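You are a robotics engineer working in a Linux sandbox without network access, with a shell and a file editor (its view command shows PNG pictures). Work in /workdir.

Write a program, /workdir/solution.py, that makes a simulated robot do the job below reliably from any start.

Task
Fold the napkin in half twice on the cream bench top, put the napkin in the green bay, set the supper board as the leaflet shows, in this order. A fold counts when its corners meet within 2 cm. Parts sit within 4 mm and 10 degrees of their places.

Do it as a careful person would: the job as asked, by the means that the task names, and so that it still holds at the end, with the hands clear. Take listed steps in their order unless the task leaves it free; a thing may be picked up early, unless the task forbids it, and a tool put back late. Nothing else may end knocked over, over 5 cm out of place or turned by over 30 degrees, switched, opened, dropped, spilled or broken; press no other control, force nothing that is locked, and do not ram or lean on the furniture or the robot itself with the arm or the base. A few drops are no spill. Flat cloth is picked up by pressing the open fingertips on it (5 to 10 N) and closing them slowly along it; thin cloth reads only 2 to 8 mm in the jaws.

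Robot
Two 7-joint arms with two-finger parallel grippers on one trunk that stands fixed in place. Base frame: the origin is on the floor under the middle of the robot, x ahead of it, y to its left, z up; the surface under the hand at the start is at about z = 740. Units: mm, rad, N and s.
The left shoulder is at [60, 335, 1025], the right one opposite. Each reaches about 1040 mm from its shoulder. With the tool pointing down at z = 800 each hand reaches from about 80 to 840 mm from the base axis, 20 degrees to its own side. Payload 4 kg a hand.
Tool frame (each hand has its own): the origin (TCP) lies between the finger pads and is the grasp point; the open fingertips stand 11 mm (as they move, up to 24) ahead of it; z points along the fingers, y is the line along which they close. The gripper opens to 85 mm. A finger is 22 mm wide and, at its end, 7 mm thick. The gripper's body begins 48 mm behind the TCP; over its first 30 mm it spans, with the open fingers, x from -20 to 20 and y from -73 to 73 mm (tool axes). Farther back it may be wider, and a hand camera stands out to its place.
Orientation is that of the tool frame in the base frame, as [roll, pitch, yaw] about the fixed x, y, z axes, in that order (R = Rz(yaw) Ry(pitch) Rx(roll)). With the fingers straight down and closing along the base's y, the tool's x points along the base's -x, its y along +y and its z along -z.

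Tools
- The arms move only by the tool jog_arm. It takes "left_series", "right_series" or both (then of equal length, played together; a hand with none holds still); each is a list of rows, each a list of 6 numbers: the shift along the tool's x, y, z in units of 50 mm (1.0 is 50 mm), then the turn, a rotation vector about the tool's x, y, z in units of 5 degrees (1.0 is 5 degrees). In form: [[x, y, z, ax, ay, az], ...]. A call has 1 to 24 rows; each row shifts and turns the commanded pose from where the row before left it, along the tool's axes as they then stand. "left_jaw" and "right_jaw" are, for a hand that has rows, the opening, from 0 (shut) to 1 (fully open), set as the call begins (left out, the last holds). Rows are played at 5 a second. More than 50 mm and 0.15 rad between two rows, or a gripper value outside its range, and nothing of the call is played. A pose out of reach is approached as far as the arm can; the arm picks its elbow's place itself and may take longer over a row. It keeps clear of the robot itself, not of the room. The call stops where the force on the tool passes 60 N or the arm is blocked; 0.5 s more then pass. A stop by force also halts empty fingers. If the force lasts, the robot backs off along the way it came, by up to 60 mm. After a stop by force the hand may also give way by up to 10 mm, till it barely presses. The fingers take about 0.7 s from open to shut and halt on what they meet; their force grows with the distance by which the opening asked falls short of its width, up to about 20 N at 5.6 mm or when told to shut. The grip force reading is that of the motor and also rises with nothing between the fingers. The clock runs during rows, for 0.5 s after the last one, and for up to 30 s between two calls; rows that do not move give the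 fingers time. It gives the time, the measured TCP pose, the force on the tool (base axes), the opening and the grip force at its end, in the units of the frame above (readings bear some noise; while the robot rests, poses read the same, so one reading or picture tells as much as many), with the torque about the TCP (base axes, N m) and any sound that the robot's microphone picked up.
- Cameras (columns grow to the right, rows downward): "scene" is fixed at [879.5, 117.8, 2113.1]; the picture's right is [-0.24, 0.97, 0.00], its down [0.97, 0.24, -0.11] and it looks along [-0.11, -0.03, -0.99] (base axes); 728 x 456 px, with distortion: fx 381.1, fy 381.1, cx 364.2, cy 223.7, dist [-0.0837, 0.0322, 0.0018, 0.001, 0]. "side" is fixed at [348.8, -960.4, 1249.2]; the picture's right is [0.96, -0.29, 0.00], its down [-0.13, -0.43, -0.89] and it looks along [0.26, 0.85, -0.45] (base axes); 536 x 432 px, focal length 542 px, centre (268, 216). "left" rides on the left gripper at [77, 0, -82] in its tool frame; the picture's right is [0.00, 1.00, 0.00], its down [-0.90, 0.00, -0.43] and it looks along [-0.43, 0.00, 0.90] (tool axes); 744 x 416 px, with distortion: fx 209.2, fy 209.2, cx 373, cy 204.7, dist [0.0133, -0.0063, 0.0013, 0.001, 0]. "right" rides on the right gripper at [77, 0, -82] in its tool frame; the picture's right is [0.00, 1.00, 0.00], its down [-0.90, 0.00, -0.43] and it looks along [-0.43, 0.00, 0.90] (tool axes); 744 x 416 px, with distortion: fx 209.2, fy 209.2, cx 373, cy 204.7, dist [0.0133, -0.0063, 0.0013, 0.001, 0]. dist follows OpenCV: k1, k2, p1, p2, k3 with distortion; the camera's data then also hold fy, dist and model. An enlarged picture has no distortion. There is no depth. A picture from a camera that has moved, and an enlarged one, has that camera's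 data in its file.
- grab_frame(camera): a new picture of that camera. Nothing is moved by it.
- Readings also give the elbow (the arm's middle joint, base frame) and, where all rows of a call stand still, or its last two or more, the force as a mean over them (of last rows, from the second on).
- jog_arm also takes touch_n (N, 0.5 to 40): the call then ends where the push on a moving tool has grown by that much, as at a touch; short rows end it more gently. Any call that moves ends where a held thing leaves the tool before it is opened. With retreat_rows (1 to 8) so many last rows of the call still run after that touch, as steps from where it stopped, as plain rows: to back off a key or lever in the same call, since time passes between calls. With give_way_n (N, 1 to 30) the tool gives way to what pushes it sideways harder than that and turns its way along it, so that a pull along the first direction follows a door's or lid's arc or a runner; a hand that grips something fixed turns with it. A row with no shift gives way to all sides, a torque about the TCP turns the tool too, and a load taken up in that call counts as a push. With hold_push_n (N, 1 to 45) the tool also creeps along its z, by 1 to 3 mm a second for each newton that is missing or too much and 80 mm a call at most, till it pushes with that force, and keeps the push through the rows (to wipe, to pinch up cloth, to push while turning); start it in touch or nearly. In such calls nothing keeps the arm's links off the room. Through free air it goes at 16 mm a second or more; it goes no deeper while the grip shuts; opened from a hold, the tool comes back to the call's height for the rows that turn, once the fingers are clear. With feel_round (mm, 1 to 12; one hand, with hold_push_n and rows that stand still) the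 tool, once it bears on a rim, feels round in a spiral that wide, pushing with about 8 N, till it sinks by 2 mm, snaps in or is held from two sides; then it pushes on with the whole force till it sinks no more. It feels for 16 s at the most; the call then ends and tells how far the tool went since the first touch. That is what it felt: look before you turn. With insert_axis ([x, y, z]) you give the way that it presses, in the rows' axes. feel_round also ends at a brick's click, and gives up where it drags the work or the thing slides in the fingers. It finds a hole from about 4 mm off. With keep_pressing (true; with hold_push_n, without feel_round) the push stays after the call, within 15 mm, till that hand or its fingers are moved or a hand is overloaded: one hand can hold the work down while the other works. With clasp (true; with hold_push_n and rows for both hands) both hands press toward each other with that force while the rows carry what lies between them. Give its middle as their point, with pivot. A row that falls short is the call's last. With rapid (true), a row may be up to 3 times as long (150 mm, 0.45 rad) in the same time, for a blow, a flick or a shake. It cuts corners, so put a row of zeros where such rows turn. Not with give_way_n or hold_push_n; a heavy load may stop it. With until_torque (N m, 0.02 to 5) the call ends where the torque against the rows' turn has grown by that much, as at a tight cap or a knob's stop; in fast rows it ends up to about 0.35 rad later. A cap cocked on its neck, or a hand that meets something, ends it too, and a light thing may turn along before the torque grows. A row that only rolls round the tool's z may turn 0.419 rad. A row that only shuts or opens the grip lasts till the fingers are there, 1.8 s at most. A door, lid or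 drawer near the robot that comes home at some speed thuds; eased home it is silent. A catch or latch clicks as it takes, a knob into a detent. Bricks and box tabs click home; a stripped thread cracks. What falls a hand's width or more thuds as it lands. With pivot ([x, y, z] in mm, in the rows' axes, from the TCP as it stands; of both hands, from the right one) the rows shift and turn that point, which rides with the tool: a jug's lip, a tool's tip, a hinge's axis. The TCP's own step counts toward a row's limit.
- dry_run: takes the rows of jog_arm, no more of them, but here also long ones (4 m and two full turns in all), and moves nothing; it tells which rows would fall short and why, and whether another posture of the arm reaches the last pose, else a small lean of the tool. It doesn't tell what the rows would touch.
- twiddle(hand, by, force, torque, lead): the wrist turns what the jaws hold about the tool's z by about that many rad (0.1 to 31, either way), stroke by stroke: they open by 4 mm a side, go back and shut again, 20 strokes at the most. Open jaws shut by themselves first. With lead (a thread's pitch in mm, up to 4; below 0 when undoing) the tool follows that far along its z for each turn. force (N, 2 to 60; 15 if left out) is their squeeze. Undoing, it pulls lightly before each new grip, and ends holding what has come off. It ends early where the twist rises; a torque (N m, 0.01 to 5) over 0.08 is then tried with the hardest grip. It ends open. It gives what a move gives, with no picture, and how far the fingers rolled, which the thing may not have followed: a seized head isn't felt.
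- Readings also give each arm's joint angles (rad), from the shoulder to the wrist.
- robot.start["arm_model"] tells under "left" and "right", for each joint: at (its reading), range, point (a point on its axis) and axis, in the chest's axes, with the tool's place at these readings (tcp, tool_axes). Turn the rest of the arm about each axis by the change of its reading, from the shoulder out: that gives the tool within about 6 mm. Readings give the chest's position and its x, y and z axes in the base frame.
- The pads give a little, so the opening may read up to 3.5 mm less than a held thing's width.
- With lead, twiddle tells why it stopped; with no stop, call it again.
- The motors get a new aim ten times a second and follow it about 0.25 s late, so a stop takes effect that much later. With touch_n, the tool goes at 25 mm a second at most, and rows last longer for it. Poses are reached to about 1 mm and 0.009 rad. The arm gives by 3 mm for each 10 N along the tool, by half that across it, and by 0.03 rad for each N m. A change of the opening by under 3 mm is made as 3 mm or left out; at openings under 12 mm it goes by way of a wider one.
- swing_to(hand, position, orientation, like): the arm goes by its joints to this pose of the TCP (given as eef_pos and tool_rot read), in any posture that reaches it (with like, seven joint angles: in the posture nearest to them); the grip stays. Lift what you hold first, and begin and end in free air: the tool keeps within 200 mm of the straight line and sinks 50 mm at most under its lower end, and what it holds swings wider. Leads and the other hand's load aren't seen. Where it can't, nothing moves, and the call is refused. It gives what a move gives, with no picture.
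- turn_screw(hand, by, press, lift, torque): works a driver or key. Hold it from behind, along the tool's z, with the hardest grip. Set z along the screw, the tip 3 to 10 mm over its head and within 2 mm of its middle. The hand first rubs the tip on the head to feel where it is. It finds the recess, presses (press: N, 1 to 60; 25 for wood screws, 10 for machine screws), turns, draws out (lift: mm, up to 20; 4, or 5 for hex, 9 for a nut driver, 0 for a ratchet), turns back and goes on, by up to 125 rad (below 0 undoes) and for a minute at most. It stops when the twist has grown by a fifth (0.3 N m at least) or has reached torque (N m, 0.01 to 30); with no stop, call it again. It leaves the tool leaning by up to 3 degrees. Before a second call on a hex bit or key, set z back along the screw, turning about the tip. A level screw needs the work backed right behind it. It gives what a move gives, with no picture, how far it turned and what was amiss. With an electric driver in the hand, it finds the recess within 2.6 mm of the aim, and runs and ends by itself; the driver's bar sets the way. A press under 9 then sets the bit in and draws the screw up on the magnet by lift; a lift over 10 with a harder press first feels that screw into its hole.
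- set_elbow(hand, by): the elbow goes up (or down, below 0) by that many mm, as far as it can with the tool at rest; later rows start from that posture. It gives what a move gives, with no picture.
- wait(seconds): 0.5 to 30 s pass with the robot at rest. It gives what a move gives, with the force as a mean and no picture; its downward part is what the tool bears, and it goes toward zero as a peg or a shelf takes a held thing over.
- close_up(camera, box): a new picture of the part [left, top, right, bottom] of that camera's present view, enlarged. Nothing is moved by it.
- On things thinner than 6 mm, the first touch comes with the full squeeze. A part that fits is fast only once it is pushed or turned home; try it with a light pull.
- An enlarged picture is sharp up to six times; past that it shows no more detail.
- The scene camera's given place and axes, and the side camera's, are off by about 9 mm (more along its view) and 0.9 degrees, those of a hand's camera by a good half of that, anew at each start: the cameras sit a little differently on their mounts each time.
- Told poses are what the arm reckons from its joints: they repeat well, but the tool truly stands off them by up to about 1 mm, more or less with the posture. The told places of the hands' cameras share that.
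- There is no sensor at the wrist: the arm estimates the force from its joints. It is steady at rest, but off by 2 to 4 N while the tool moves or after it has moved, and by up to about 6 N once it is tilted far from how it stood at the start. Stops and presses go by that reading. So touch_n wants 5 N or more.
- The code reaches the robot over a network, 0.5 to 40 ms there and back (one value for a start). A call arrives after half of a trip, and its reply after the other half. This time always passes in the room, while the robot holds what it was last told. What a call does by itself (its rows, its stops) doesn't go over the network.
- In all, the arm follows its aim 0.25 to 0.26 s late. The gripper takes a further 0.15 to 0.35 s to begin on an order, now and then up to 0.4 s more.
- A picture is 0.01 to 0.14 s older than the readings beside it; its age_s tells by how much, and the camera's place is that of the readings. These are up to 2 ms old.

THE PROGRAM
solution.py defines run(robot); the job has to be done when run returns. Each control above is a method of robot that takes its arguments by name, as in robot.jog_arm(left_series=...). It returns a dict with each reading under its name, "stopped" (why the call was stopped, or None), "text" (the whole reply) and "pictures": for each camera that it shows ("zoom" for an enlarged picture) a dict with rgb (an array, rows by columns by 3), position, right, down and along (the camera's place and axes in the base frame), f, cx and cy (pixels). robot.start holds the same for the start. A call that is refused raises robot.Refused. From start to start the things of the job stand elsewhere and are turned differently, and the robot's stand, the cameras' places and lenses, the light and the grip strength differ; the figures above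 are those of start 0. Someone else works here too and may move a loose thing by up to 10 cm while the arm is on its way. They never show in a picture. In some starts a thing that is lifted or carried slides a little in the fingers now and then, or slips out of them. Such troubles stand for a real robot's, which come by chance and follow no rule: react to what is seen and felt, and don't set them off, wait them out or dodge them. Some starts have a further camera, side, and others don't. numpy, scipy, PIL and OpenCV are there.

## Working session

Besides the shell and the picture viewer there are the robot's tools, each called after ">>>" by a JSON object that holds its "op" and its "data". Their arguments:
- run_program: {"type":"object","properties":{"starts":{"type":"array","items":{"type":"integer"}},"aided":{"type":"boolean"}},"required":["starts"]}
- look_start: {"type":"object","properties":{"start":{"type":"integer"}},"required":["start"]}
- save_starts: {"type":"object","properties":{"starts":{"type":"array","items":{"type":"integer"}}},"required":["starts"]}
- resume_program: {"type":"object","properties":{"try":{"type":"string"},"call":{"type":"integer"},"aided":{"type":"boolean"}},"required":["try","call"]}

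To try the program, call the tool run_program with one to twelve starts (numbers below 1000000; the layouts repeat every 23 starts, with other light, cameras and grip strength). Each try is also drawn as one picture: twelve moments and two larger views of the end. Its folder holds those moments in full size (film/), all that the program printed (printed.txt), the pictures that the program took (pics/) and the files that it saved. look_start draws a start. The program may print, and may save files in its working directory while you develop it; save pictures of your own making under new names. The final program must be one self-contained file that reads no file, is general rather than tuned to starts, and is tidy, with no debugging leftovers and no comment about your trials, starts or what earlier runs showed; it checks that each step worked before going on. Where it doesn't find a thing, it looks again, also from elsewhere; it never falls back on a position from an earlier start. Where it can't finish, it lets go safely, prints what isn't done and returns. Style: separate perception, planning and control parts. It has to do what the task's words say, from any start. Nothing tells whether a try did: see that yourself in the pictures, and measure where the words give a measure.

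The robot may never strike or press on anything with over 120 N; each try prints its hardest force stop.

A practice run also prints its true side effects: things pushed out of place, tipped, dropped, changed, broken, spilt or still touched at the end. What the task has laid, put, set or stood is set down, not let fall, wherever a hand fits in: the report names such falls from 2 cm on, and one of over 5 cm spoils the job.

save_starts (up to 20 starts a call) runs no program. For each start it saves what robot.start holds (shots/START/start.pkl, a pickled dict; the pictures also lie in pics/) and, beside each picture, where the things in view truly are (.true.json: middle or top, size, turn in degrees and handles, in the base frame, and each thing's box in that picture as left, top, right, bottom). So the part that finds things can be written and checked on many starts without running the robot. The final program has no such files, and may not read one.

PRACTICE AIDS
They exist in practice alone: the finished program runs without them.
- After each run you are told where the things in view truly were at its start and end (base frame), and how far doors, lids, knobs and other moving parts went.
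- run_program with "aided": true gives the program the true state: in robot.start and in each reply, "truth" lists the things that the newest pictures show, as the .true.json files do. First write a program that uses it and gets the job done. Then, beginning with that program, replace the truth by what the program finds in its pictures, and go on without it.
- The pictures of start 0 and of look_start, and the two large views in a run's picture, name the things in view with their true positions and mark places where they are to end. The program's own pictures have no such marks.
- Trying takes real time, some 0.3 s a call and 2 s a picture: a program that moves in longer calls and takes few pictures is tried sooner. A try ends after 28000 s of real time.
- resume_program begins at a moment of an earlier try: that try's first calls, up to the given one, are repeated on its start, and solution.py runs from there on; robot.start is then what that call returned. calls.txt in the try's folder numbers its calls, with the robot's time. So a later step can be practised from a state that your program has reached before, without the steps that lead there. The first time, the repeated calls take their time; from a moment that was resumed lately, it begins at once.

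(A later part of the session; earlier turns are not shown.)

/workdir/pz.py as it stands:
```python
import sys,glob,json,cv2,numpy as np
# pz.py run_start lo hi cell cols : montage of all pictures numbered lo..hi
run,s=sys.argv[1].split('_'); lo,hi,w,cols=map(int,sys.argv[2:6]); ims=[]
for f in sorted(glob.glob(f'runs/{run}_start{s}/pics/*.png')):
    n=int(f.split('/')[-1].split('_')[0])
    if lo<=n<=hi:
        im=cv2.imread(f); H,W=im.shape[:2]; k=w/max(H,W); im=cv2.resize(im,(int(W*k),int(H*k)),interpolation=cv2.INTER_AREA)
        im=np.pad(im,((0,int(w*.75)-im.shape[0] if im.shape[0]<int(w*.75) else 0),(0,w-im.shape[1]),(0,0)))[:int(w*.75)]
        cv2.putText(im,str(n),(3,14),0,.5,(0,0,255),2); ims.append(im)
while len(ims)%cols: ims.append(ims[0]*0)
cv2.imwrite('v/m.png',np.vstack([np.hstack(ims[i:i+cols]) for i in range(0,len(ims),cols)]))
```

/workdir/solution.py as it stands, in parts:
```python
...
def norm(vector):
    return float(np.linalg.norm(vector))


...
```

>>> {"op": "run_program", "data": {"starts": [177,178,179,180,181,182,183,184,185,186,187,188]}}

```text
start 177: the program ran to its end; ended at 734 s after 508 calls; force stops 0; side effects: none; picture: runs/128_start177/film.png
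truly, at the start (base frame, mm): napkin middle [653.0, 305.0, 755.0], its own corners [[686.0, 340.0, 740.0], [725.0, 260.0, 745.0], [661.0, 202.0, 741.0], [544.0, 399.0, 741.0]], 34% lying open; cream bench top top [840.0, 30.0, 740.0], turned -90.0 degrees; green bay top [730.0, -40.0, 752.0], turned -90.0 degrees; milk bottle middle [809.0, -423.0, 786.0], turned -115.0 degrees; candle holder middle [572.0, 5.0, 757.0], turned 126.0 degrees; clementine middle [555.0, -91.0, 760.0], turned -69.0 degrees; mince pie middle [566.0, -188.0, 751.0], turned 15.0 degrees; mince pie middle [564.0, -297.0, 751.0], turned -47.0 degrees; candle middle [573.0, -398.0, 766.0], turned 118.0 degrees; candle ring middle [577.0, 83.0, 744.0], turned 88.0 degrees; carrot middle [697.0, -406.0, 749.0], turned 31.0 degrees; candle rest middle [597.0, -418.0, 748.0], turned -116.0 degrees; supper board middle [730.0, -140.0, 753.0], turned -90.0 degrees
truly, at the end (base frame, mm): napkin middle [724.0, -32.0, 754.0], its own corners [[645.0, 40.0, 754.0], [648.0, 40.0, 758.0], [648.0, 45.0, 753.0], [648.0, 46.0, 754.0]], 27% lying open; cream bench top top [840.0, 30.0, 740.0], turned -90.0 degrees; green bay top [730.0, -40.0, 752.0], turned -90.0 degrees; milk bottle middle [798.0, -190.0, 798.0], turned -97.0 degrees; candle holder middle [798.0, -300.0, 769.0], turned 78.0 degrees; clementine middle [765.0, -245.0, 772.0], turned -87.0 degrees; mince pie middle [718.0, -300.0, 763.0], turned -18.0 degrees; mince pie middle [717.0, -191.0, 763.0], turned -90.0 degrees; candle middle [797.0, -301.0, 796.0], turned 124.0 degrees; candle ring middle [798.0, -301.0, 790.0], turned 32.0 degrees; carrot middle [651.0, -245.0, 761.0], turned -90.0 degrees

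start 178: the program ran to its end; ended at 805 s after 544 calls; force stops 0; side effects: none; picture: runs/128_start178/film.png
truly, at the start (base frame, mm): napkin middle [644.0, 260.0, 755.0], its own corners [[670.0, 288.0, 741.0], [725.0, 228.0, 747.0], [664.0, 151.0, 741.0], [547.0, 359.0, 741.0]], 33% lying open; cream bench top top [840.0, -20.0, 740.0], turned -90.0 degrees; green bay top [730.0, -90.0, 752.0], turned -90.0 degrees; milk bottle middle [884.0, -475.0, 786.0], turned -41.0 degrees; candle holder middle [565.0, -53.0, 757.0], turned -102.0 degrees; clementine middle [572.0, 39.0, 760.0], turned -131.0 degrees; mince pie middle [616.0, -540.0, 751.0], turned 102.0 degrees; mince pie middle [782.0, -507.0, 751.0], turned 149.0 degrees; candle middle [552.0, -322.0, 766.0], turned -117.0 degrees; candle ring middle [542.0, -196.0, 744.0], turned -119.0 degrees; carrot middle [662.0, -458.0, 749.0], turned 9.0 degrees; candle rest middle [555.0, -440.0, 748.0], turned -90.0 degrees; supper board middle [730.0, -190.0, 753.0], turned -90.0 degrees
truly, at the end (base frame, mm): napkin middle [724.0, -97.0, 754.0], its own corners [[655.0, -175.0, 754.0], [649.0, -172.0, 756.0], [648.0, -175.0, 753.0], [647.0, -173.0, 754.0]], 27% lying open; cream bench top top [840.0, -20.0, 740.0], turned -90.0 degrees; green bay top [730.0, -90.0, 752.0], turned -90.0 degrees; milk bottle middle [798.0, -241.0, 798.0], turned -36.0 degrees; candle holder middle [798.0, -350.0, 769.0], turned -147.0 degrees; clementine middle [765.0, -295.0, 772.0], turned -162.0 degrees; mince pie middle [718.0, -350.0, 763.0], turned 126.0 degrees; mince pie middle [717.0, -240.0, 763.0], turned 126.0 degrees; candle middle [798.0, -350.0, 796.0], turned -117.0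 degrees; candle ring middle [798.0, -350.0, 790.0], turned -148.0 degrees; carrot middle [651.0, -296.0, 761.0], turned -90.0 degrees; candle rest middle [555.0, -440.0, 748.0], turned -90.0 degrees

start 179: the program ran to its end; ended at 811 s after 559 calls; force stops 0; side effects: none; picture: runs/128_start179/film.png
truly, at the start (base frame, mm): napkin middle [682.0, 228.0, 756.0], its own corners [[714.0, 276.0, 741.0], [754.0, 191.0, 743.0], [693.0, 154.0, 741.0], [586.0, 336.0, 741.0]], 33% lying open; cream bench top top [840.0, -70.0, 740.0], turned -90.0 degrees; green bay top [730.0, -140.0, 752.0], turned -90.0 degrees; milk bottle middle [878.0, -549.0, 786.0], turned 5.0 degrees; candle holder middle [545.0, -153.0, 757.0], turned 11.0 degrees; clementine middle [553.0, -233.0, 760.0], turned -90.0 degrees; mince pie middle [537.0, -352.0, 751.0], turned -63.0 degrees; mince pie middle [782.0, -513.0, 751.0], turned 120.0 degrees; candle middle [610.0, -549.0, 766.0], turned -123.0 degrees; candle ring middle [545.0, 40.0, 744.0], turned 165.0 degrees; carrot middle [656.0, -494.0, 749.0], turned 1.0 degrees; candle rest middle [555.0, -490.0, 748.0], turned -90.0 degrees; supper board middle [730.0, -240.0, 753.0], turned -90.0 degrees
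truly, at the end (base frame, mm): napkin middle [724.0, -134.0, 754.0], its own corners [[649.0, -63.0, 755.0], [649.0, -61.0, 758.0], [649.0, -54.0, 753.0], [647.0, -54.0, 754.0]], 26% lying open; cream bench top top [840.0, -70.0, 740.0], turned -90.0 degrees; green bay top [730.0, -140.0, 752.0], turned -90.0 degrees; milk bottle middle [798.0, -290.0, 798.0], turned 17.0 degrees; candle holder middle [797.0, -400.0, 769.0], turned -26.0 degrees; clementine middle [765.0, -345.0, 772.0], turned -101.0 degrees; mince pie middle [718.0, -290.0, 763.0], turned -90.0 degrees; mince pie middle [718.0, -400.0, 763.0], turned 126.0 degrees; candle middle [797.0, -400.0, 796.0], turned -106.0 degrees; candle ring middle [796.0, -400.0, 790.0], turned 149.0 degrees; carrot middle [652.0, -345.0, 761.0], turned -90.0 degrees; candle rest middle [555.0, -490.0, 748.0], turned -90.0 degrees

start 180: the program ran to its end; ended at 752 s after 540 calls; force stops 0; side effects: none; picture: runs/128_start180/film.png
truly, at the start (base frame, mm): napkin middle [673.0, -253.0, 755.0], its own corners [[713.0, -270.0, 741.0], [672.0, -335.0, 744.0], [583.0, -325.0, 741.0], [705.0, -115.0, 743.0]], 33% lying open; cream bench top top [615.0, -573.0, 740.0], turned -135.0 degrees; green bay top [488.0, -544.0, 752.0], turned -135.0 degrees; milk bottle middle [234.0, -914.0, 786.0], turned 90.0 degrees; candle holder middle [387.0, -404.0, 757.0], turned -137.0 degrees; clementine middle [302.0, -497.0, 760.0], turned -101.0 degrees; mince pie middle [97.0, -780.0, 751.0], turned -143.0 degrees; mince pie middle [205.0, -598.0, 751.0], turned -124.0 degrees; candle middle [335.0, -950.0, 766.0], turned -99.0 degrees; candle ring middle [519.0, -333.0, 744.0],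 turned 3.0 degrees; carrot middle [244.0, -808.0, 749.0], turned -32.0 degrees; candle rest middle [117.0, -668.0, 748.0], turned -135.0 degrees; supper board middle [417.0, -615.0, 753.0], turned -135.0 degrees; leaflet middle [608.0, -819.0, 873.0], turned -129.0 degrees
truly, at the end (base frame, mm): napkin middle [491.0, -536.0, 755.0], its own corners [[493.0, -429.0, 757.0], [486.0, -426.0, 753.0], [483.0, -432.0, 757.0], [482.0, -430.0, 755.0]], 26% lying open; cream bench top top [615.0, -573.0, 740.0], turned -135.0 degrees; green bay top [488.0, -544.0, 752.0], turned -135.0 degrees; milk bottle middle [430.0, -699.0, 798.0], turned 124.0 degrees; candle holder middle [351.0, -776.0, 769.0], turned 165.0 degrees; clementine middle [368.0, -714.0, 772.0], turned -115.0 degrees; mince pie middle [373.0, -642.0, 763.0], turned -135.0 degrees; mince pie middle [296.0, -719.0, 763.0], turned -135.0 degrees; candle middle [351.0, -776.0, 796.0], turned -54.0 degrees; candle ring middle [350.0, -776.0, 790.0], turned -76.0 degrees; carrot middle [286.0, -634.0, 761.0], turned -134.0 degrees; supper board middle [417.0, -615.0, 753.0], turned -135.0 degrees; candle rest middle [117.0, -668.0, 748.0], turned -135.0 degrees

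start 181: the program ran to its end; ended at 754 s after 550 calls; force stops 0; side effects: none; picture: runs/128_start181/film.png
truly, at the start (base frame, mm): napkin middle [271.0, 755.0, 755.0], its own corners [[268.0, 787.0, 741.0], [343.0, 790.0, 741.0], [352.0, 726.0, 741.0], [134.0, 715.0, 741.0]], 34% lying open; cream bench top top [538.0, 650.0, 740.0], turned -45.0 degrees; green bay top [509.0, 523.0, 752.0], turned -45.0 degrees; milk bottle middle [853.0, 280.0, 786.0], turned -74.0 degrees; candle holder middle [394.0, 418.0, 757.0], turned -51.0 degrees; clementine middle [457.0, 303.0, 760.0], turned -57.0 degrees; mince pie middle [801.0, 138.0, 751.0], turned -145.0 degrees; mince pie middle [539.0, 239.0, 751.0], turned -28.0 degrees; candle middle [716.0, 117.0, 766.0], turned 134.0 degrees; candle ring middle [382.0, 347.0, 744.0], turned -43.0 degrees; carrot middle [766.0, 202.0, 749.0], turned 48.0 degrees; supper board middle [580.0, 452.0, 753.0], turned -45.0 degrees; leaflet middle [850.0, 572.0, 873.0], turned -46.0 degrees
truly, at the end (base frame, mm): napkin middle [500.0, 529.0, 755.0], its own corners [[392.0, 519.0, 756.0], [394.0, 520.0, 757.0], [393.0, 528.0, 753.0], [392.0, 526.0, 754.0]], 26% lying open; cream bench top top [538.0, 650.0, 740.0], turned -45.0 degrees; green bay top [509.0, 523.0, 752.0], turned -45.0 degrees; milk bottle middle [664.0, 466.0, 798.0], turned -53.0 degrees; candle holder middle [740.0, 387.0, 769.0], turned -61.0 degrees; clementine middle [679.0, 403.0, 772.0], turned -42.0 degrees; mince pie middle [685.0, 331.0, 763.0], turned 172.0 degrees; mince pie middle [607.0, 409.0, 763.0], turned -45.0 degrees; candle middle [740.0, 387.0, 796.0], turned 155.0 degrees; candle ring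 middle [741.0, 387.0, 790.0], turned -42.0 degrees; carrot middle [599.0, 323.0, 761.0], turned -45.0 degrees

start 182: the program ran to its end; ended at 790 s after 530 calls; force stops 0; side effects: none; picture: runs/128_start182/film.png
truly, at the start (base frame, mm): napkin middle [695.0, 137.0, 754.0], its own corners [[722.0, 166.0, 741.0], [775.0, 111.0, 745.0], [711.0, 36.0, 741.0], [606.0, 233.0, 741.0]], 34% lying open; cream bench top top [840.0, -70.0, 740.0], turned -90.0 degrees; green bay top [730.0, -140.0, 752.0], turned -90.0 degrees; milk bottle middle [652.0, -563.0, 786.0], turned 104.0 degrees; candle holder middle [547.0, -152.0, 757.0], turned -178.0 degrees; clementine middle [540.0, -244.0, 760.0], turned 166.0 degrees; mince pie middle [570.0, -354.0, 751.0], turned 91.0 degrees; mince pie middle [782.0, -590.0, 751.0], turned 79.0 degrees; candle middle [887.0, -391.0, 766.0], turned 113.0 degrees; candle ring middle [546.0, -76.0, 744.0], turned 44.0 degrees; carrot middle [679.0, -498.0, 749.0], turned -3.0 degrees; candle rest middle [555.0, -490.0, 748.0], turned -90.0 degrees; supper board middle [730.0, -240.0, 753.0], turned -90.0 degrees
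truly, at the end (base frame, mm): napkin middle [724.0, -131.0, 754.0], its own corners [[645.0, -60.0, 756.0], [649.0, -57.0, 757.0], [648.0, -53.0, 754.0], [648.0, -54.0, 755.0]], 27% lying open; cream bench top top [840.0, -70.0, 740.0], turned -90.0 degrees; green bay top [730.0, -140.0, 752.0], turned -90.0 degrees; milk bottle middle [798.0, -291.0, 798.0], turned 134.0 degrees; candle holder middle [797.0, -400.0, 769.0], turned 146.0 degrees; clementine middle [765.0, -345.0, 772.0], turned 152.0 degrees; mince pie middle [718.0, -400.0, 763.0], turned 127.0 degrees; mince pie middle [718.0, -290.0, 763.0], turned 54.0 degrees; candle middle [797.0, -400.0, 796.0], turned 108.0 degrees; candle ring middle [797.0, -400.0, 790.0], turned 27.0 degrees; carrot middle [651.0, -345.0, 761.0], turned -89.0 degrees; candle rest middle [555.0, -490.0, 748.0], turned -90.0 degrees

start 183: the program ran to its end; ended at 798 s after 566 calls; force stops 0; side effects: none; picture: runs/128_start183/film.png
truly, at the start (base frame, mm): napkin middle [679.0, 279.0, 755.0], its own corners [[693.0, 316.0, 741.0], [759.0, 264.0, 741.0], [729.0, 183.0, 741.0], [563.0, 349.0, 741.0]], 32% lying open; cream bench top top [840.0, 30.0, 740.0], turned -90.0 degrees; green bay top [730.0, -40.0, 752.0], turned -90.0 degrees; milk bottle middle [807.0, -398.0, 786.0], turned 10.0 degrees; candle holder middle [546.0, 18.0, 757.0], turned -20.0 degrees; clementine middle [564.0, -260.0, 760.0], turned 80.0 degrees; mince pie middle [555.0, -170.0, 751.0], turned -174.0 degrees; mince pie middle [547.0, -462.0, 751.0], turned 96.0 degrees; candle middle [886.0, -457.0, 766.0], turned 94.0 degrees; candle ring middle [577.0, 118.0, 744.0], turned 115.0 degrees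; carrot middle [708.0, -403.0, 749.0], turned -2.0 degrees; candle rest middle [555.0, -390.0, 748.0], turned -90.0 degrees
truly, at the end (base frame, mm): napkin middle [722.0, -32.0, 754.0], its own corners [[647.0, 40.0, 758.0], [647.0, 41.0, 759.0], [645.0, 43.0, 753.0], [645.0, 44.0, 755.0]], 26% lying open; cream bench top top [840.0, 30.0, 740.0], turned -90.0 degrees; green bay top [730.0, -40.0, 752.0], turned -90.0 degrees; milk bottle middle [797.0, -190.0, 798.0], turned 28.0 degrees; candle holder middle [797.0, -300.0, 769.0], turned -61.0 degrees; clementine middle [765.0, -245.0, 772.0], turned 79.0 degrees; mince pie middle [718.0, -190.0, 763.0], turned 126.0 degrees; mince pie middle [718.0, -300.0, 763.0], turned 56.0 degrees; candle middle [798.0, -300.0, 796.0], turned 96.0 degrees; candle ring middle [798.0, -299.0, 790.0], turned 88.0 degrees; carrot middle [652.0, -245.0, 761.0], turned -89.0 degrees

start 184: the program ran to its end; ended at 750 s after 521 calls; force stops 0; side effects: none; picture: runs/128_start184/film.png
truly, at the start (base frame, mm): napkin middle [689.0, 391.0, 754.0], its own corners [[719.0, 417.0, 740.0], [767.0, 352.0, 741.0], [667.0, 270.0, 744.0], [620.0, 516.0, 741.0]], 35% lying open; cream bench top top [840.0, 130.0, 740.0], turned -90.0 degrees; green bay top [730.0, 60.0, 752.0], turned -90.0 degrees; milk bottle middle [681.0, -400.0, 786.0], turned -165.0 degrees; candle holder middle [556.0, 103.0, 757.0], turned 154.0 degrees; clementine middle [570.0, 15.0, 760.0], turned -110.0 degrees; mince pie middle [563.0, -109.0, 751.0], turned -1.0 degrees; mince pie middle [565.0, -211.0, 751.0], turned -168.0 degrees; candle middle [641.0, -319.0, 766.0], turned 61.0 degrees; candle ring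 middle [579.0, 197.0, 744.0], turned -71.0 degrees; carrot middle [768.0, -303.0, 749.0], turned 20.0 degrees; candle rest middle [555.0, -290.0, 748.0], turned -90.0 degrees
truly, at the end (base frame, mm): napkin middle [724.0, 69.0, 754.0], its own corners [[645.0, 140.0, 756.0], [647.0, 142.0, 758.0], [649.0, 147.0, 753.0], [649.0, 148.0, 754.0]], 27% lying open; cream bench top top [840.0, 130.0, 740.0], turned -90.0 degrees; green bay top [730.0, 60.0, 752.0], turned -90.0 degrees; milk bottle middle [798.0, -91.0, 798.0], turned -137.0 degrees; candle holder middle [797.0, -200.0, 769.0], turned 92.0 degrees; clementine middle [765.0, -145.0, 772.0], turned -128.0 degrees; mince pie middle [717.0, -200.0, 763.0], turned -18.0 degrees; mince pie middle [718.0, -90.0, 763.0], turned -89.0 degrees; candle middle [796.0, -201.0, 796.0], turned 73.0 degrees; candle ring middle [796.0, -201.0, 790.0], turned -87.0 degrees; carrot middle [651.0, -144.0, 761.0], turned -90.0 degrees

start 185: the program ran to its end; ended at 706 s after 514 calls; force stops 0; side effects: none; picture: runs/128_start185/film.png
truly, at the start (base frame, mm): napkin middle [280.0, 704.0, 754.0], its own corners [[283.0, 758.0, 741.0], [367.0, 730.0, 750.0], [384.0, 621.0, 742.0], [143.0, 700.0, 741.0]], 36% lying open; cream bench top top [573.0, 615.0, 740.0], turned -45.0 degrees; green bay top [545.0, 488.0, 752.0], turned -45.0 degrees; milk bottle middle [797.0, 117.0, 786.0], turned 117.0 degrees; candle holder middle [438.0, 373.0, 757.0], turned 46.0 degrees; clementine middle [485.0, 300.0, 760.0], turned -23.0 degrees; mince pie middle [543.0, 239.0, 751.0], turned -53.0 degrees; mince pie middle [587.0, 159.0, 751.0], turned 54.0 degrees; candle middle [658.0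, 185.0, 766.0], turned 51.0 degrees; candle ring middle [358.0, 395.0, 744.0], turned 169.0 degrees; carrot middle [764.0, 202.0, 749.0], turned 40.0 degrees; supper board middle [615.0, 417.0, 753.0], turned -45.0 degrees; candle rest middle [668.0, 117.0, 748.0], turned -45.0 degrees; leaflet middle [821.0, 586.0, 873.0], turned -53.0 degrees
truly, at the end (base frame, mm): napkin middle [534.0, 490.0, 754.0], its own corners [[425.0, 485.0, 754.0], [427.0, 486.0, 757.0], [429.0, 485.0, 753.0], [429.0, 484.0, 753.0]], 26% lying open; cream bench top top [573.0, 615.0, 740.0], turned -45.0 degrees; green bay top [545.0, 488.0, 752.0], turned -45.0 degrees; milk bottle middle [699.0, 431.0, 798.0], turned 143.0 degrees; candle holder middle [776.0, 352.0, 769.0], turned 44.0 degrees; clementine middle [714.0, 367.0, 772.0], turned -15.0 degrees; mince pie middle [642.0, 375.0, 763.0], turned -45.0 degrees; mince pie middle [720.0, 295.0, 763.0], turned 26.0 degrees; candle middle [775.0, 352.0, 796.0], turned 67.0 degrees; candle ring middle [775.0, 351.0, 790.0], turned 134.0 degrees; carrot middle [633.0, 287.0, 761.0], turned -44.0 degrees

start 186: the program ran to its end; ended at 776 s after 532 calls; force stops 0; side effects: none; picture: runs/128_start186/film.png
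truly, at the start (base frame, mm): napkin middle [653.0, 288.0, 755.0], its own corners [[676.0, 315.0, 741.0], [737.0, 261.0, 741.0], [672.0, 187.0, 741.0], [540.0, 365.0, 741.0]], 32% lying open; cream bench top top [840.0, 30.0, 740.0], turned -90.0 degrees; green bay top [730.0, -40.0, 752.0], turned -90.0 degrees; milk bottle middle [766.0, -468.0, 786.0], turned -176.0 degrees; candle holder middle [545.0, -58.0, 757.0], turned -55.0 degrees; clementine middle [576.0, 104.0, 760.0], turned 109.0 degrees; mince pie middle [565.0, -148.0, 751.0], turned -52.0 degrees; mince pie middle [569.0, -241.0, 751.0], turned -81.0 degrees; candle middle [594.0, -491.0, 766.0], turned 140.0 degrees; candle ring middle [688.0, 112.0, 744.0], turned -69.0 degrees; carrot middle [694.0, -386.0, 749.0], turned -1.0 degrees; candle rest middle [555.0, -390.0, 748.0], turned -90.0 degrees; supper board middle [730.0, -140.0, 753.0], turned -90.0 degrees
truly, at the end (base frame, mm): napkin middle [726.0, -48.0, 754.0], its own corners [[656.0, -126.0, 757.0], [653.0, -123.0, 757.0], [648.0, -125.0, 753.0], [649.0, -124.0, 754.0]], 25% lying open; cream bench top top [840.0, 30.0, 740.0], turned -90.0 degrees; green bay top [730.0, -40.0, 752.0], turned -90.0 degrees; milk bottle middle [798.0, -190.0, 798.0], turned -153.0 degrees; candle holder middle [798.0, -300.0, 769.0], turned -97.0 degrees; clementine middle [765.0, -245.0, 772.0], turned 71.0 degrees; mince pie middle [719.0, -190.0, 763.0], turned -162.0 degrees; mince pie middle [718.0, -299.0, 763.0], turned -90.0 degrees; candle middle [797.0, -301.0, 796.0], turned 161.0 degrees; candle ring middle [797.0, -301.0, 790.0], turned -92.0 degrees; carrot middle [652.0, -244.0, 761.0], turned -89.0 degrees

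start 187: the program ran to its end; ended at 1023 s after 667 calls; force stops 0; side effects: none; picture: runs/128_start187/film.png
truly, at the start (base frame, mm): napkin middle [642.0, 238.0, 754.0], its own corners [[662.0, 276.0, 741.0], [729.0, 235.0, 741.0], [664.0, 151.0, 741.0], [513.0, 302.0, 741.0]], 36% lying open; cream bench top top [840.0, -20.0, 740.0], turned -90.0 degrees; green bay top [730.0, -90.0, 752.0], turned -90.0 degrees; milk bottle middle [767.0, -539.0, 786.0], turned 11.0 degrees; candle holder middle [565.0, 82.0, 757.0], turned 68.0 degrees; clementine middle [542.0, -185.0, 760.0], turned -102.0 degrees; mince pie middle [561.0, -258.0, 751.0], turned -92.0 degrees; mince pie middle [555.0, -371.0, 751.0], turned -87.0 degrees; candle middle [657.0, -518.0, 766.0], turned 120.0 degrees; candle ring middle [580.0, -13.0, 744.0], turned -16.0 degrees; carrot middle [715.0, -464.0, 749.0], turned 7.0 degrees; candle rest middle [555.0, -440.0, 748.0], turned -90.0 degrees; supper board middle [730.0, -190.0, 753.0], turned -90.0 degrees
truly, at the end (base frame, mm): napkin middle [723.0, -95.0, 755.0], its own corners [[650.0, -170.0, 757.0], [648.0, -173.0, 756.0], [650.0, -171.0, 753.0], [645.0, -169.0, 753.0]], 26% lying open; cream bench top top [840.0, -20.0, 740.0], turned -90.0 degrees; green bay top [730.0, -90.0, 752.0], turned -90.0 degrees; milk bottle middle [798.0, -240.0, 798.0], turned 136.0 degrees; candle holder middle [798.0, -350.0, 769.0], turned 9.0 degrees; clementine middle [765.0, -295.0, 772.0], turned -126.0 degrees; mince pie middle [719.0, -239.0, 763.0], turned -162.0 degrees; mince pie middle [719.0, -350.0, 763.0], turned -18.0 degrees; candle middle [798.0, -351.0, 796.0], turned 137.0 degrees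; candle ring middle [798.0, -352.0, 790.0], turned -31.0 degrees; carrot middle [652.0, -294.0, 761.0], turned -90.0 degrees; candle rest middle [555.0, -440.0, 748.0], turned -90.0 degrees

start 188: the program ran to its end; ended at 769 s after 533 calls; force stops 0; side effects: none; picture: runs/128_start188/film.png
truly, at the start (base frame, mm): napkin middle [659.0, 286.0, 753.0], its own corners [[683.0, 293.0, 741.0], [741.0, 230.0, 741.0], [621.0, 135.0, 741.0], [571.0, 405.0, 741.0]], 40% lying open; cream bench top top [840.0, -20.0, 740.0], turned -90.0 degrees; green bay top [730.0, -90.0, 752.0], turned -90.0 degrees; milk bottle middle [618.0, -532.0, 786.0], turned -59.0 degrees; candle holder middle [546.0, -121.0, 757.0], turned -148.0 degrees; clementine middle [573.0, -230.0, 760.0], turned -22.0 degrees; mince pie middle [575.0, 68.0, 751.0], turned -61.0 degrees; mince pie middle [839.0, -514.0, 751.0], turned -5.0 degrees; candle middle [512.0, -244.0, 766.0], turned -45.0 degrees; candle ring middle [676.0, 72.0, 744.0], turned -100.0 degrees; carrot middle [679.0, -455.0, 749.0], turned -15.0 degrees; candle rest middle [555.0, -440.0, 748.0], turned -90.0 degrees; supper board middle [730.0, -190.0, 753.0], turned -90.0 degrees
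truly, at the end (base frame, mm): napkin middle [721.0, -81.0, 755.0], its own corners [[644.0, -7.0, 754.0], [645.0, -10.0, 758.0], [648.0, -1.0, 753.0], [644.0, -5.0, 753.0]], 26% lying open; cream bench top top [840.0, -20.0, 740.0], turned -90.0 degrees; green bay top [730.0, -90.0, 752.0], turned -90.0 degrees; milk bottle middle [797.0, -240.0, 798.0], turned -36.0 degrees; candle holder middle [797.0, -350.0, 769.0], turned 177.0 degrees; clementine middle [764.0, -295.0, 772.0], turned -8.0 degrees; mince pie middle [718.0, -350.0, 763.0], turned -90.0 degrees; mince pie middle [718.0, -240.0, 763.0], turned -19.0 degrees; candle middle [797.0, -351.0, 796.0], turned -59.0 degrees; candle ring middle [796.0, -351.0, 790.0], turned -149.0 degrees; carrot middle [653.0, -295.0, 762.0], turned -91.0 degrees; candle rest middle [555.0, -440.0, 748.0], turned -90.0 degrees
```

```bash
cd /workdir; for s in $(seq 177 188); do echo -n "$s:[$(cat runs/128_start$s/printed.txt)] "; done; echo; cat > chk.py <<'E'
import numpy as np
from itertools import combinations
def check(D):
  for s,(b,y,c,m,p,cy) in D.items():
    a=np.radians(y);R=np.array([[np.cos(a),-np.sin(a)],[np.sin(a),np.cos(a)]])
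    S=lambda u,v:np.array(b)+R@[u+100,v]
    seats=[[S(50,68)],[S(160,68)],[S(105,35)],[S(50,-12),S(160,-12)],[S(50,-12),S(160,-12)],[S(160,68)],[S(160,68)],[S(105,-78)]]
    e=[min(np.linalg.norm(np.array(q)-k) for k in ss) for q,ss in zip(p,seats)]
    g=max(np.linalg.norm(np.subtract(i,j)) for i,j in combinations(c,2))
    print(s,'gap',round(g,1),'napkin off',round(np.linalg.norm(np.subtract(m,b)),1),'parts',np.round(e,1),'carrot turn',cy-y)
E
python3 - <<'E'
from chk import *
check({
177:((730,-40),-90,[[645,40,754],[648,40,758],[648,45,753],[648,46,754]],(724,-32),[(798,-190),(798,-300),(765,-245),(718,-300),(717,-191),(797,-301),(798,-301),(651,-245)],-90),
178:((730,-90),-90,[[655,-175,754],[649,-172,756],[648,-175,753],[647,-173,754]],(724,-97),[(798,-241),(798,-350),(765,-295),(718,-350),(717,-240),(798,-350),(798,-350),(651,-296)],-90),
179:((730,-140),-90,[[649,-63,755],[649,-61,758],[649,-54,753],[647,-54,754]],(724,-134),[(798,-290),(797,-400),(765,-345),(718,-290),(718,-400),(797,-400),(796,-400),(652,-345)],-90),
180:((488,-544),-135,[[493,-429,757],[486,-426,753],[483,-432,757],[482,-430,755]],(491,-536),[(430,-699),(351,-776),(368,-714),(373,-642),(296,-719),(351,-776),(350,-776),(286,-634)],-134),
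181:((509,523),-45,[[392,519,756],[394,520,757],[393,528,753],[392,526,754]],(500,529),[(664,466),(740,387),(679,403),(685,331),(607,409),(740,387),(741,387),(599,323)],-45),
182:((730,-140),-90,[[645,-60,756],[649,-57,757],[648,-53,754],[648,-54,755]],(724,-131),[(798,-291),(797,-400),(765,-345),(718,-400),(718,-290),(797,-400),(797,-400),(651,-345)],-89),
183:((730,-40),-90,[[647,40,758],[647,41,759],[645,43,753],[645,44,755]],(722,-32),[(797,-190),(797,-300),(765,-245),(718,-190),(718,-300),(798,-300),(798,-299),(652,-245)],-89),
184:((730,60),-90,[[645,140,756],[647,142,758],[649,147,753],[649,148,754]],(724,69),[(798,-91),(797,-200),(765,-145),(717,-200),(718,-90),(796,-201),(796,-201),(651,-144)],-90),
185:((545,488),-45,[[425,485,754],[427,486,757],[429,485,753],[429,484,753]],(534,490),[(699,431),(776,352),(714,367),(642,375),(720,295),(775,352),(775,351),(633,287)],-44),
186:((730,-40),-90,[[656,-126,757],[653,-123,757],[648,-125,753],[649,-124,754]],(726,-48),[(798,-190),(798,-300),(765,-245),(719,-190),(718,-299),(797,-301),(797,-301),(652,-244)],-89),
187:((730,-90),-90,[[650,-170,757],[648,-173,756],[650,-171,753],[645,-169,753]],(723,-95),[(798,-240),(798,-350),(765,-295),(719,-239),(719,-350),(798,-351),(798,-352),(652,-294)],-90),
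188:((730,-90),-90,[[644,-7,754],[645,-10,758],[648,-1,753],[644,-5,753]],(721,-81),[(797,-240),(797,-350),(764,-295),(718,-350),(718,-240),(797,-351),(796,-351),(653,-295)],-91)})
E
N=$(ls runs/128_start187/pics | grep png | tail -1 | cut -d_ -f1); python3 pz.py 128_187 $((N-150)) $((N-6)) 200 8
```

```text
177:[] 178:[] 179:[] 180:[] 181:[] 182:[] 183:[] 184:[] 185:[] 186:[] 187:[] 188:[] 
177 gap 7.2 napkin off 10.0 parts [0.  0.  0.  0.  1.4 1.4 1.  1. ] carrot turn 0
178 gap 8.2 napkin off 9.2 parts [1.  0.  0.  0.  1.  0.  0.  1.4] carrot turn 0
179 gap 9.3 napkin off 8.5 parts [0. 1. 0. 0. 0. 1. 2. 0.] carrot turn 0
180 gap 11.2 napkin off 8.5 parts [0.9 1.2 0.4 0.6 0.5 1.2 2.2 1.9] carrot turn 1
181 gap 9.5 napkin off 10.8 parts [1.3 1.  0.4 0.7 0.7 1.  0.2 0.2] carrot turn 0
182 gap 7.9 napkin off 10.8 parts [1. 1. 0. 0. 0. 1. 1. 1.] carrot turn 1
183 gap 6.6 napkin off 11.3 parts [1. 1. 0. 0. 0. 0. 1. 0.] carrot turn 1
184 gap 9.2 napkin off 10.8 parts [1.  1.  0.  1.  0.  2.2 2.2 1.4] carrot turn 0
185 gap 4.9 napkin off 11.2 parts [1.  1.  1.1 1.7 0.8 1.9 2.3 2. ] carrot turn 1
186 gap 9.0 napkin off 8.9 parts [0.  0.  0.  1.  1.  1.4 1.4 1. ] carrot turn 1
187 gap 6.5 napkin off 8.6 parts [0.  0.  0.  1.4 1.  1.  2.  1. ] carrot turn 0
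188 gap 10.7 napkin off 12.7 parts [1.  1.  1.  0.  0.  1.4 2.2 1. ] carrot turn -1
```

View /workdir/v/m.png

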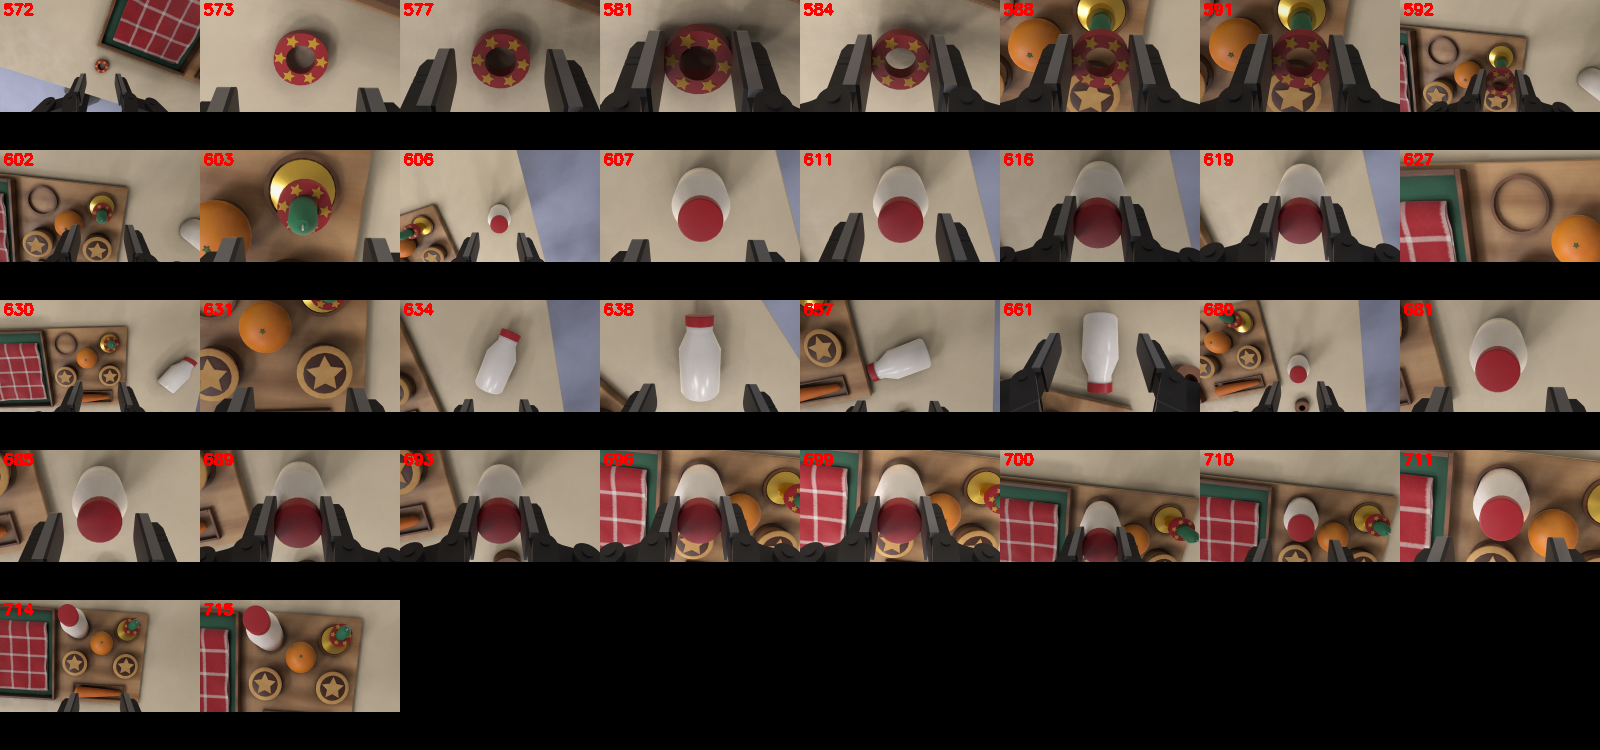

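```bash
cd /workdir && cmp solution.py sol_128.py && echo same && wc -l solution.py && cat chk.py | head -80
```

```text
same
2823 solution.py
import numpy as np
from itertools import combinations
def check(D):
  for s,(b,y,c,m,p,cy) in D.items():
    a=np.radians(y);R=np.array([[np.cos(a),-np.sin(a)],[np.sin(a),np.cos(a)]])
    S=lambda u,v:np.array(b)+R@[u+100,v]
    seats=[[S(50,68)],[S(160,68)],[S(105,35)],[S(50,-12),S(160,-12)],[S(50,-12),S(160,-12)],[S(160,68)],[S(160,68)],[S(105,-78)]]
    e=[min(np.linalg.norm(np.array(q)-k) for k in ss) for q,ss in zip(p,seats)]
    g=max(np.linalg.norm(np.subtract(i,j)) for i,j in combinations(c,2))
    print(s,'gap',round(g,1),'napkin off',round(np.linalg.norm(np.subtract(m,b)),1),'parts',np.round(e,1),'carrot turn',cy-y)
```

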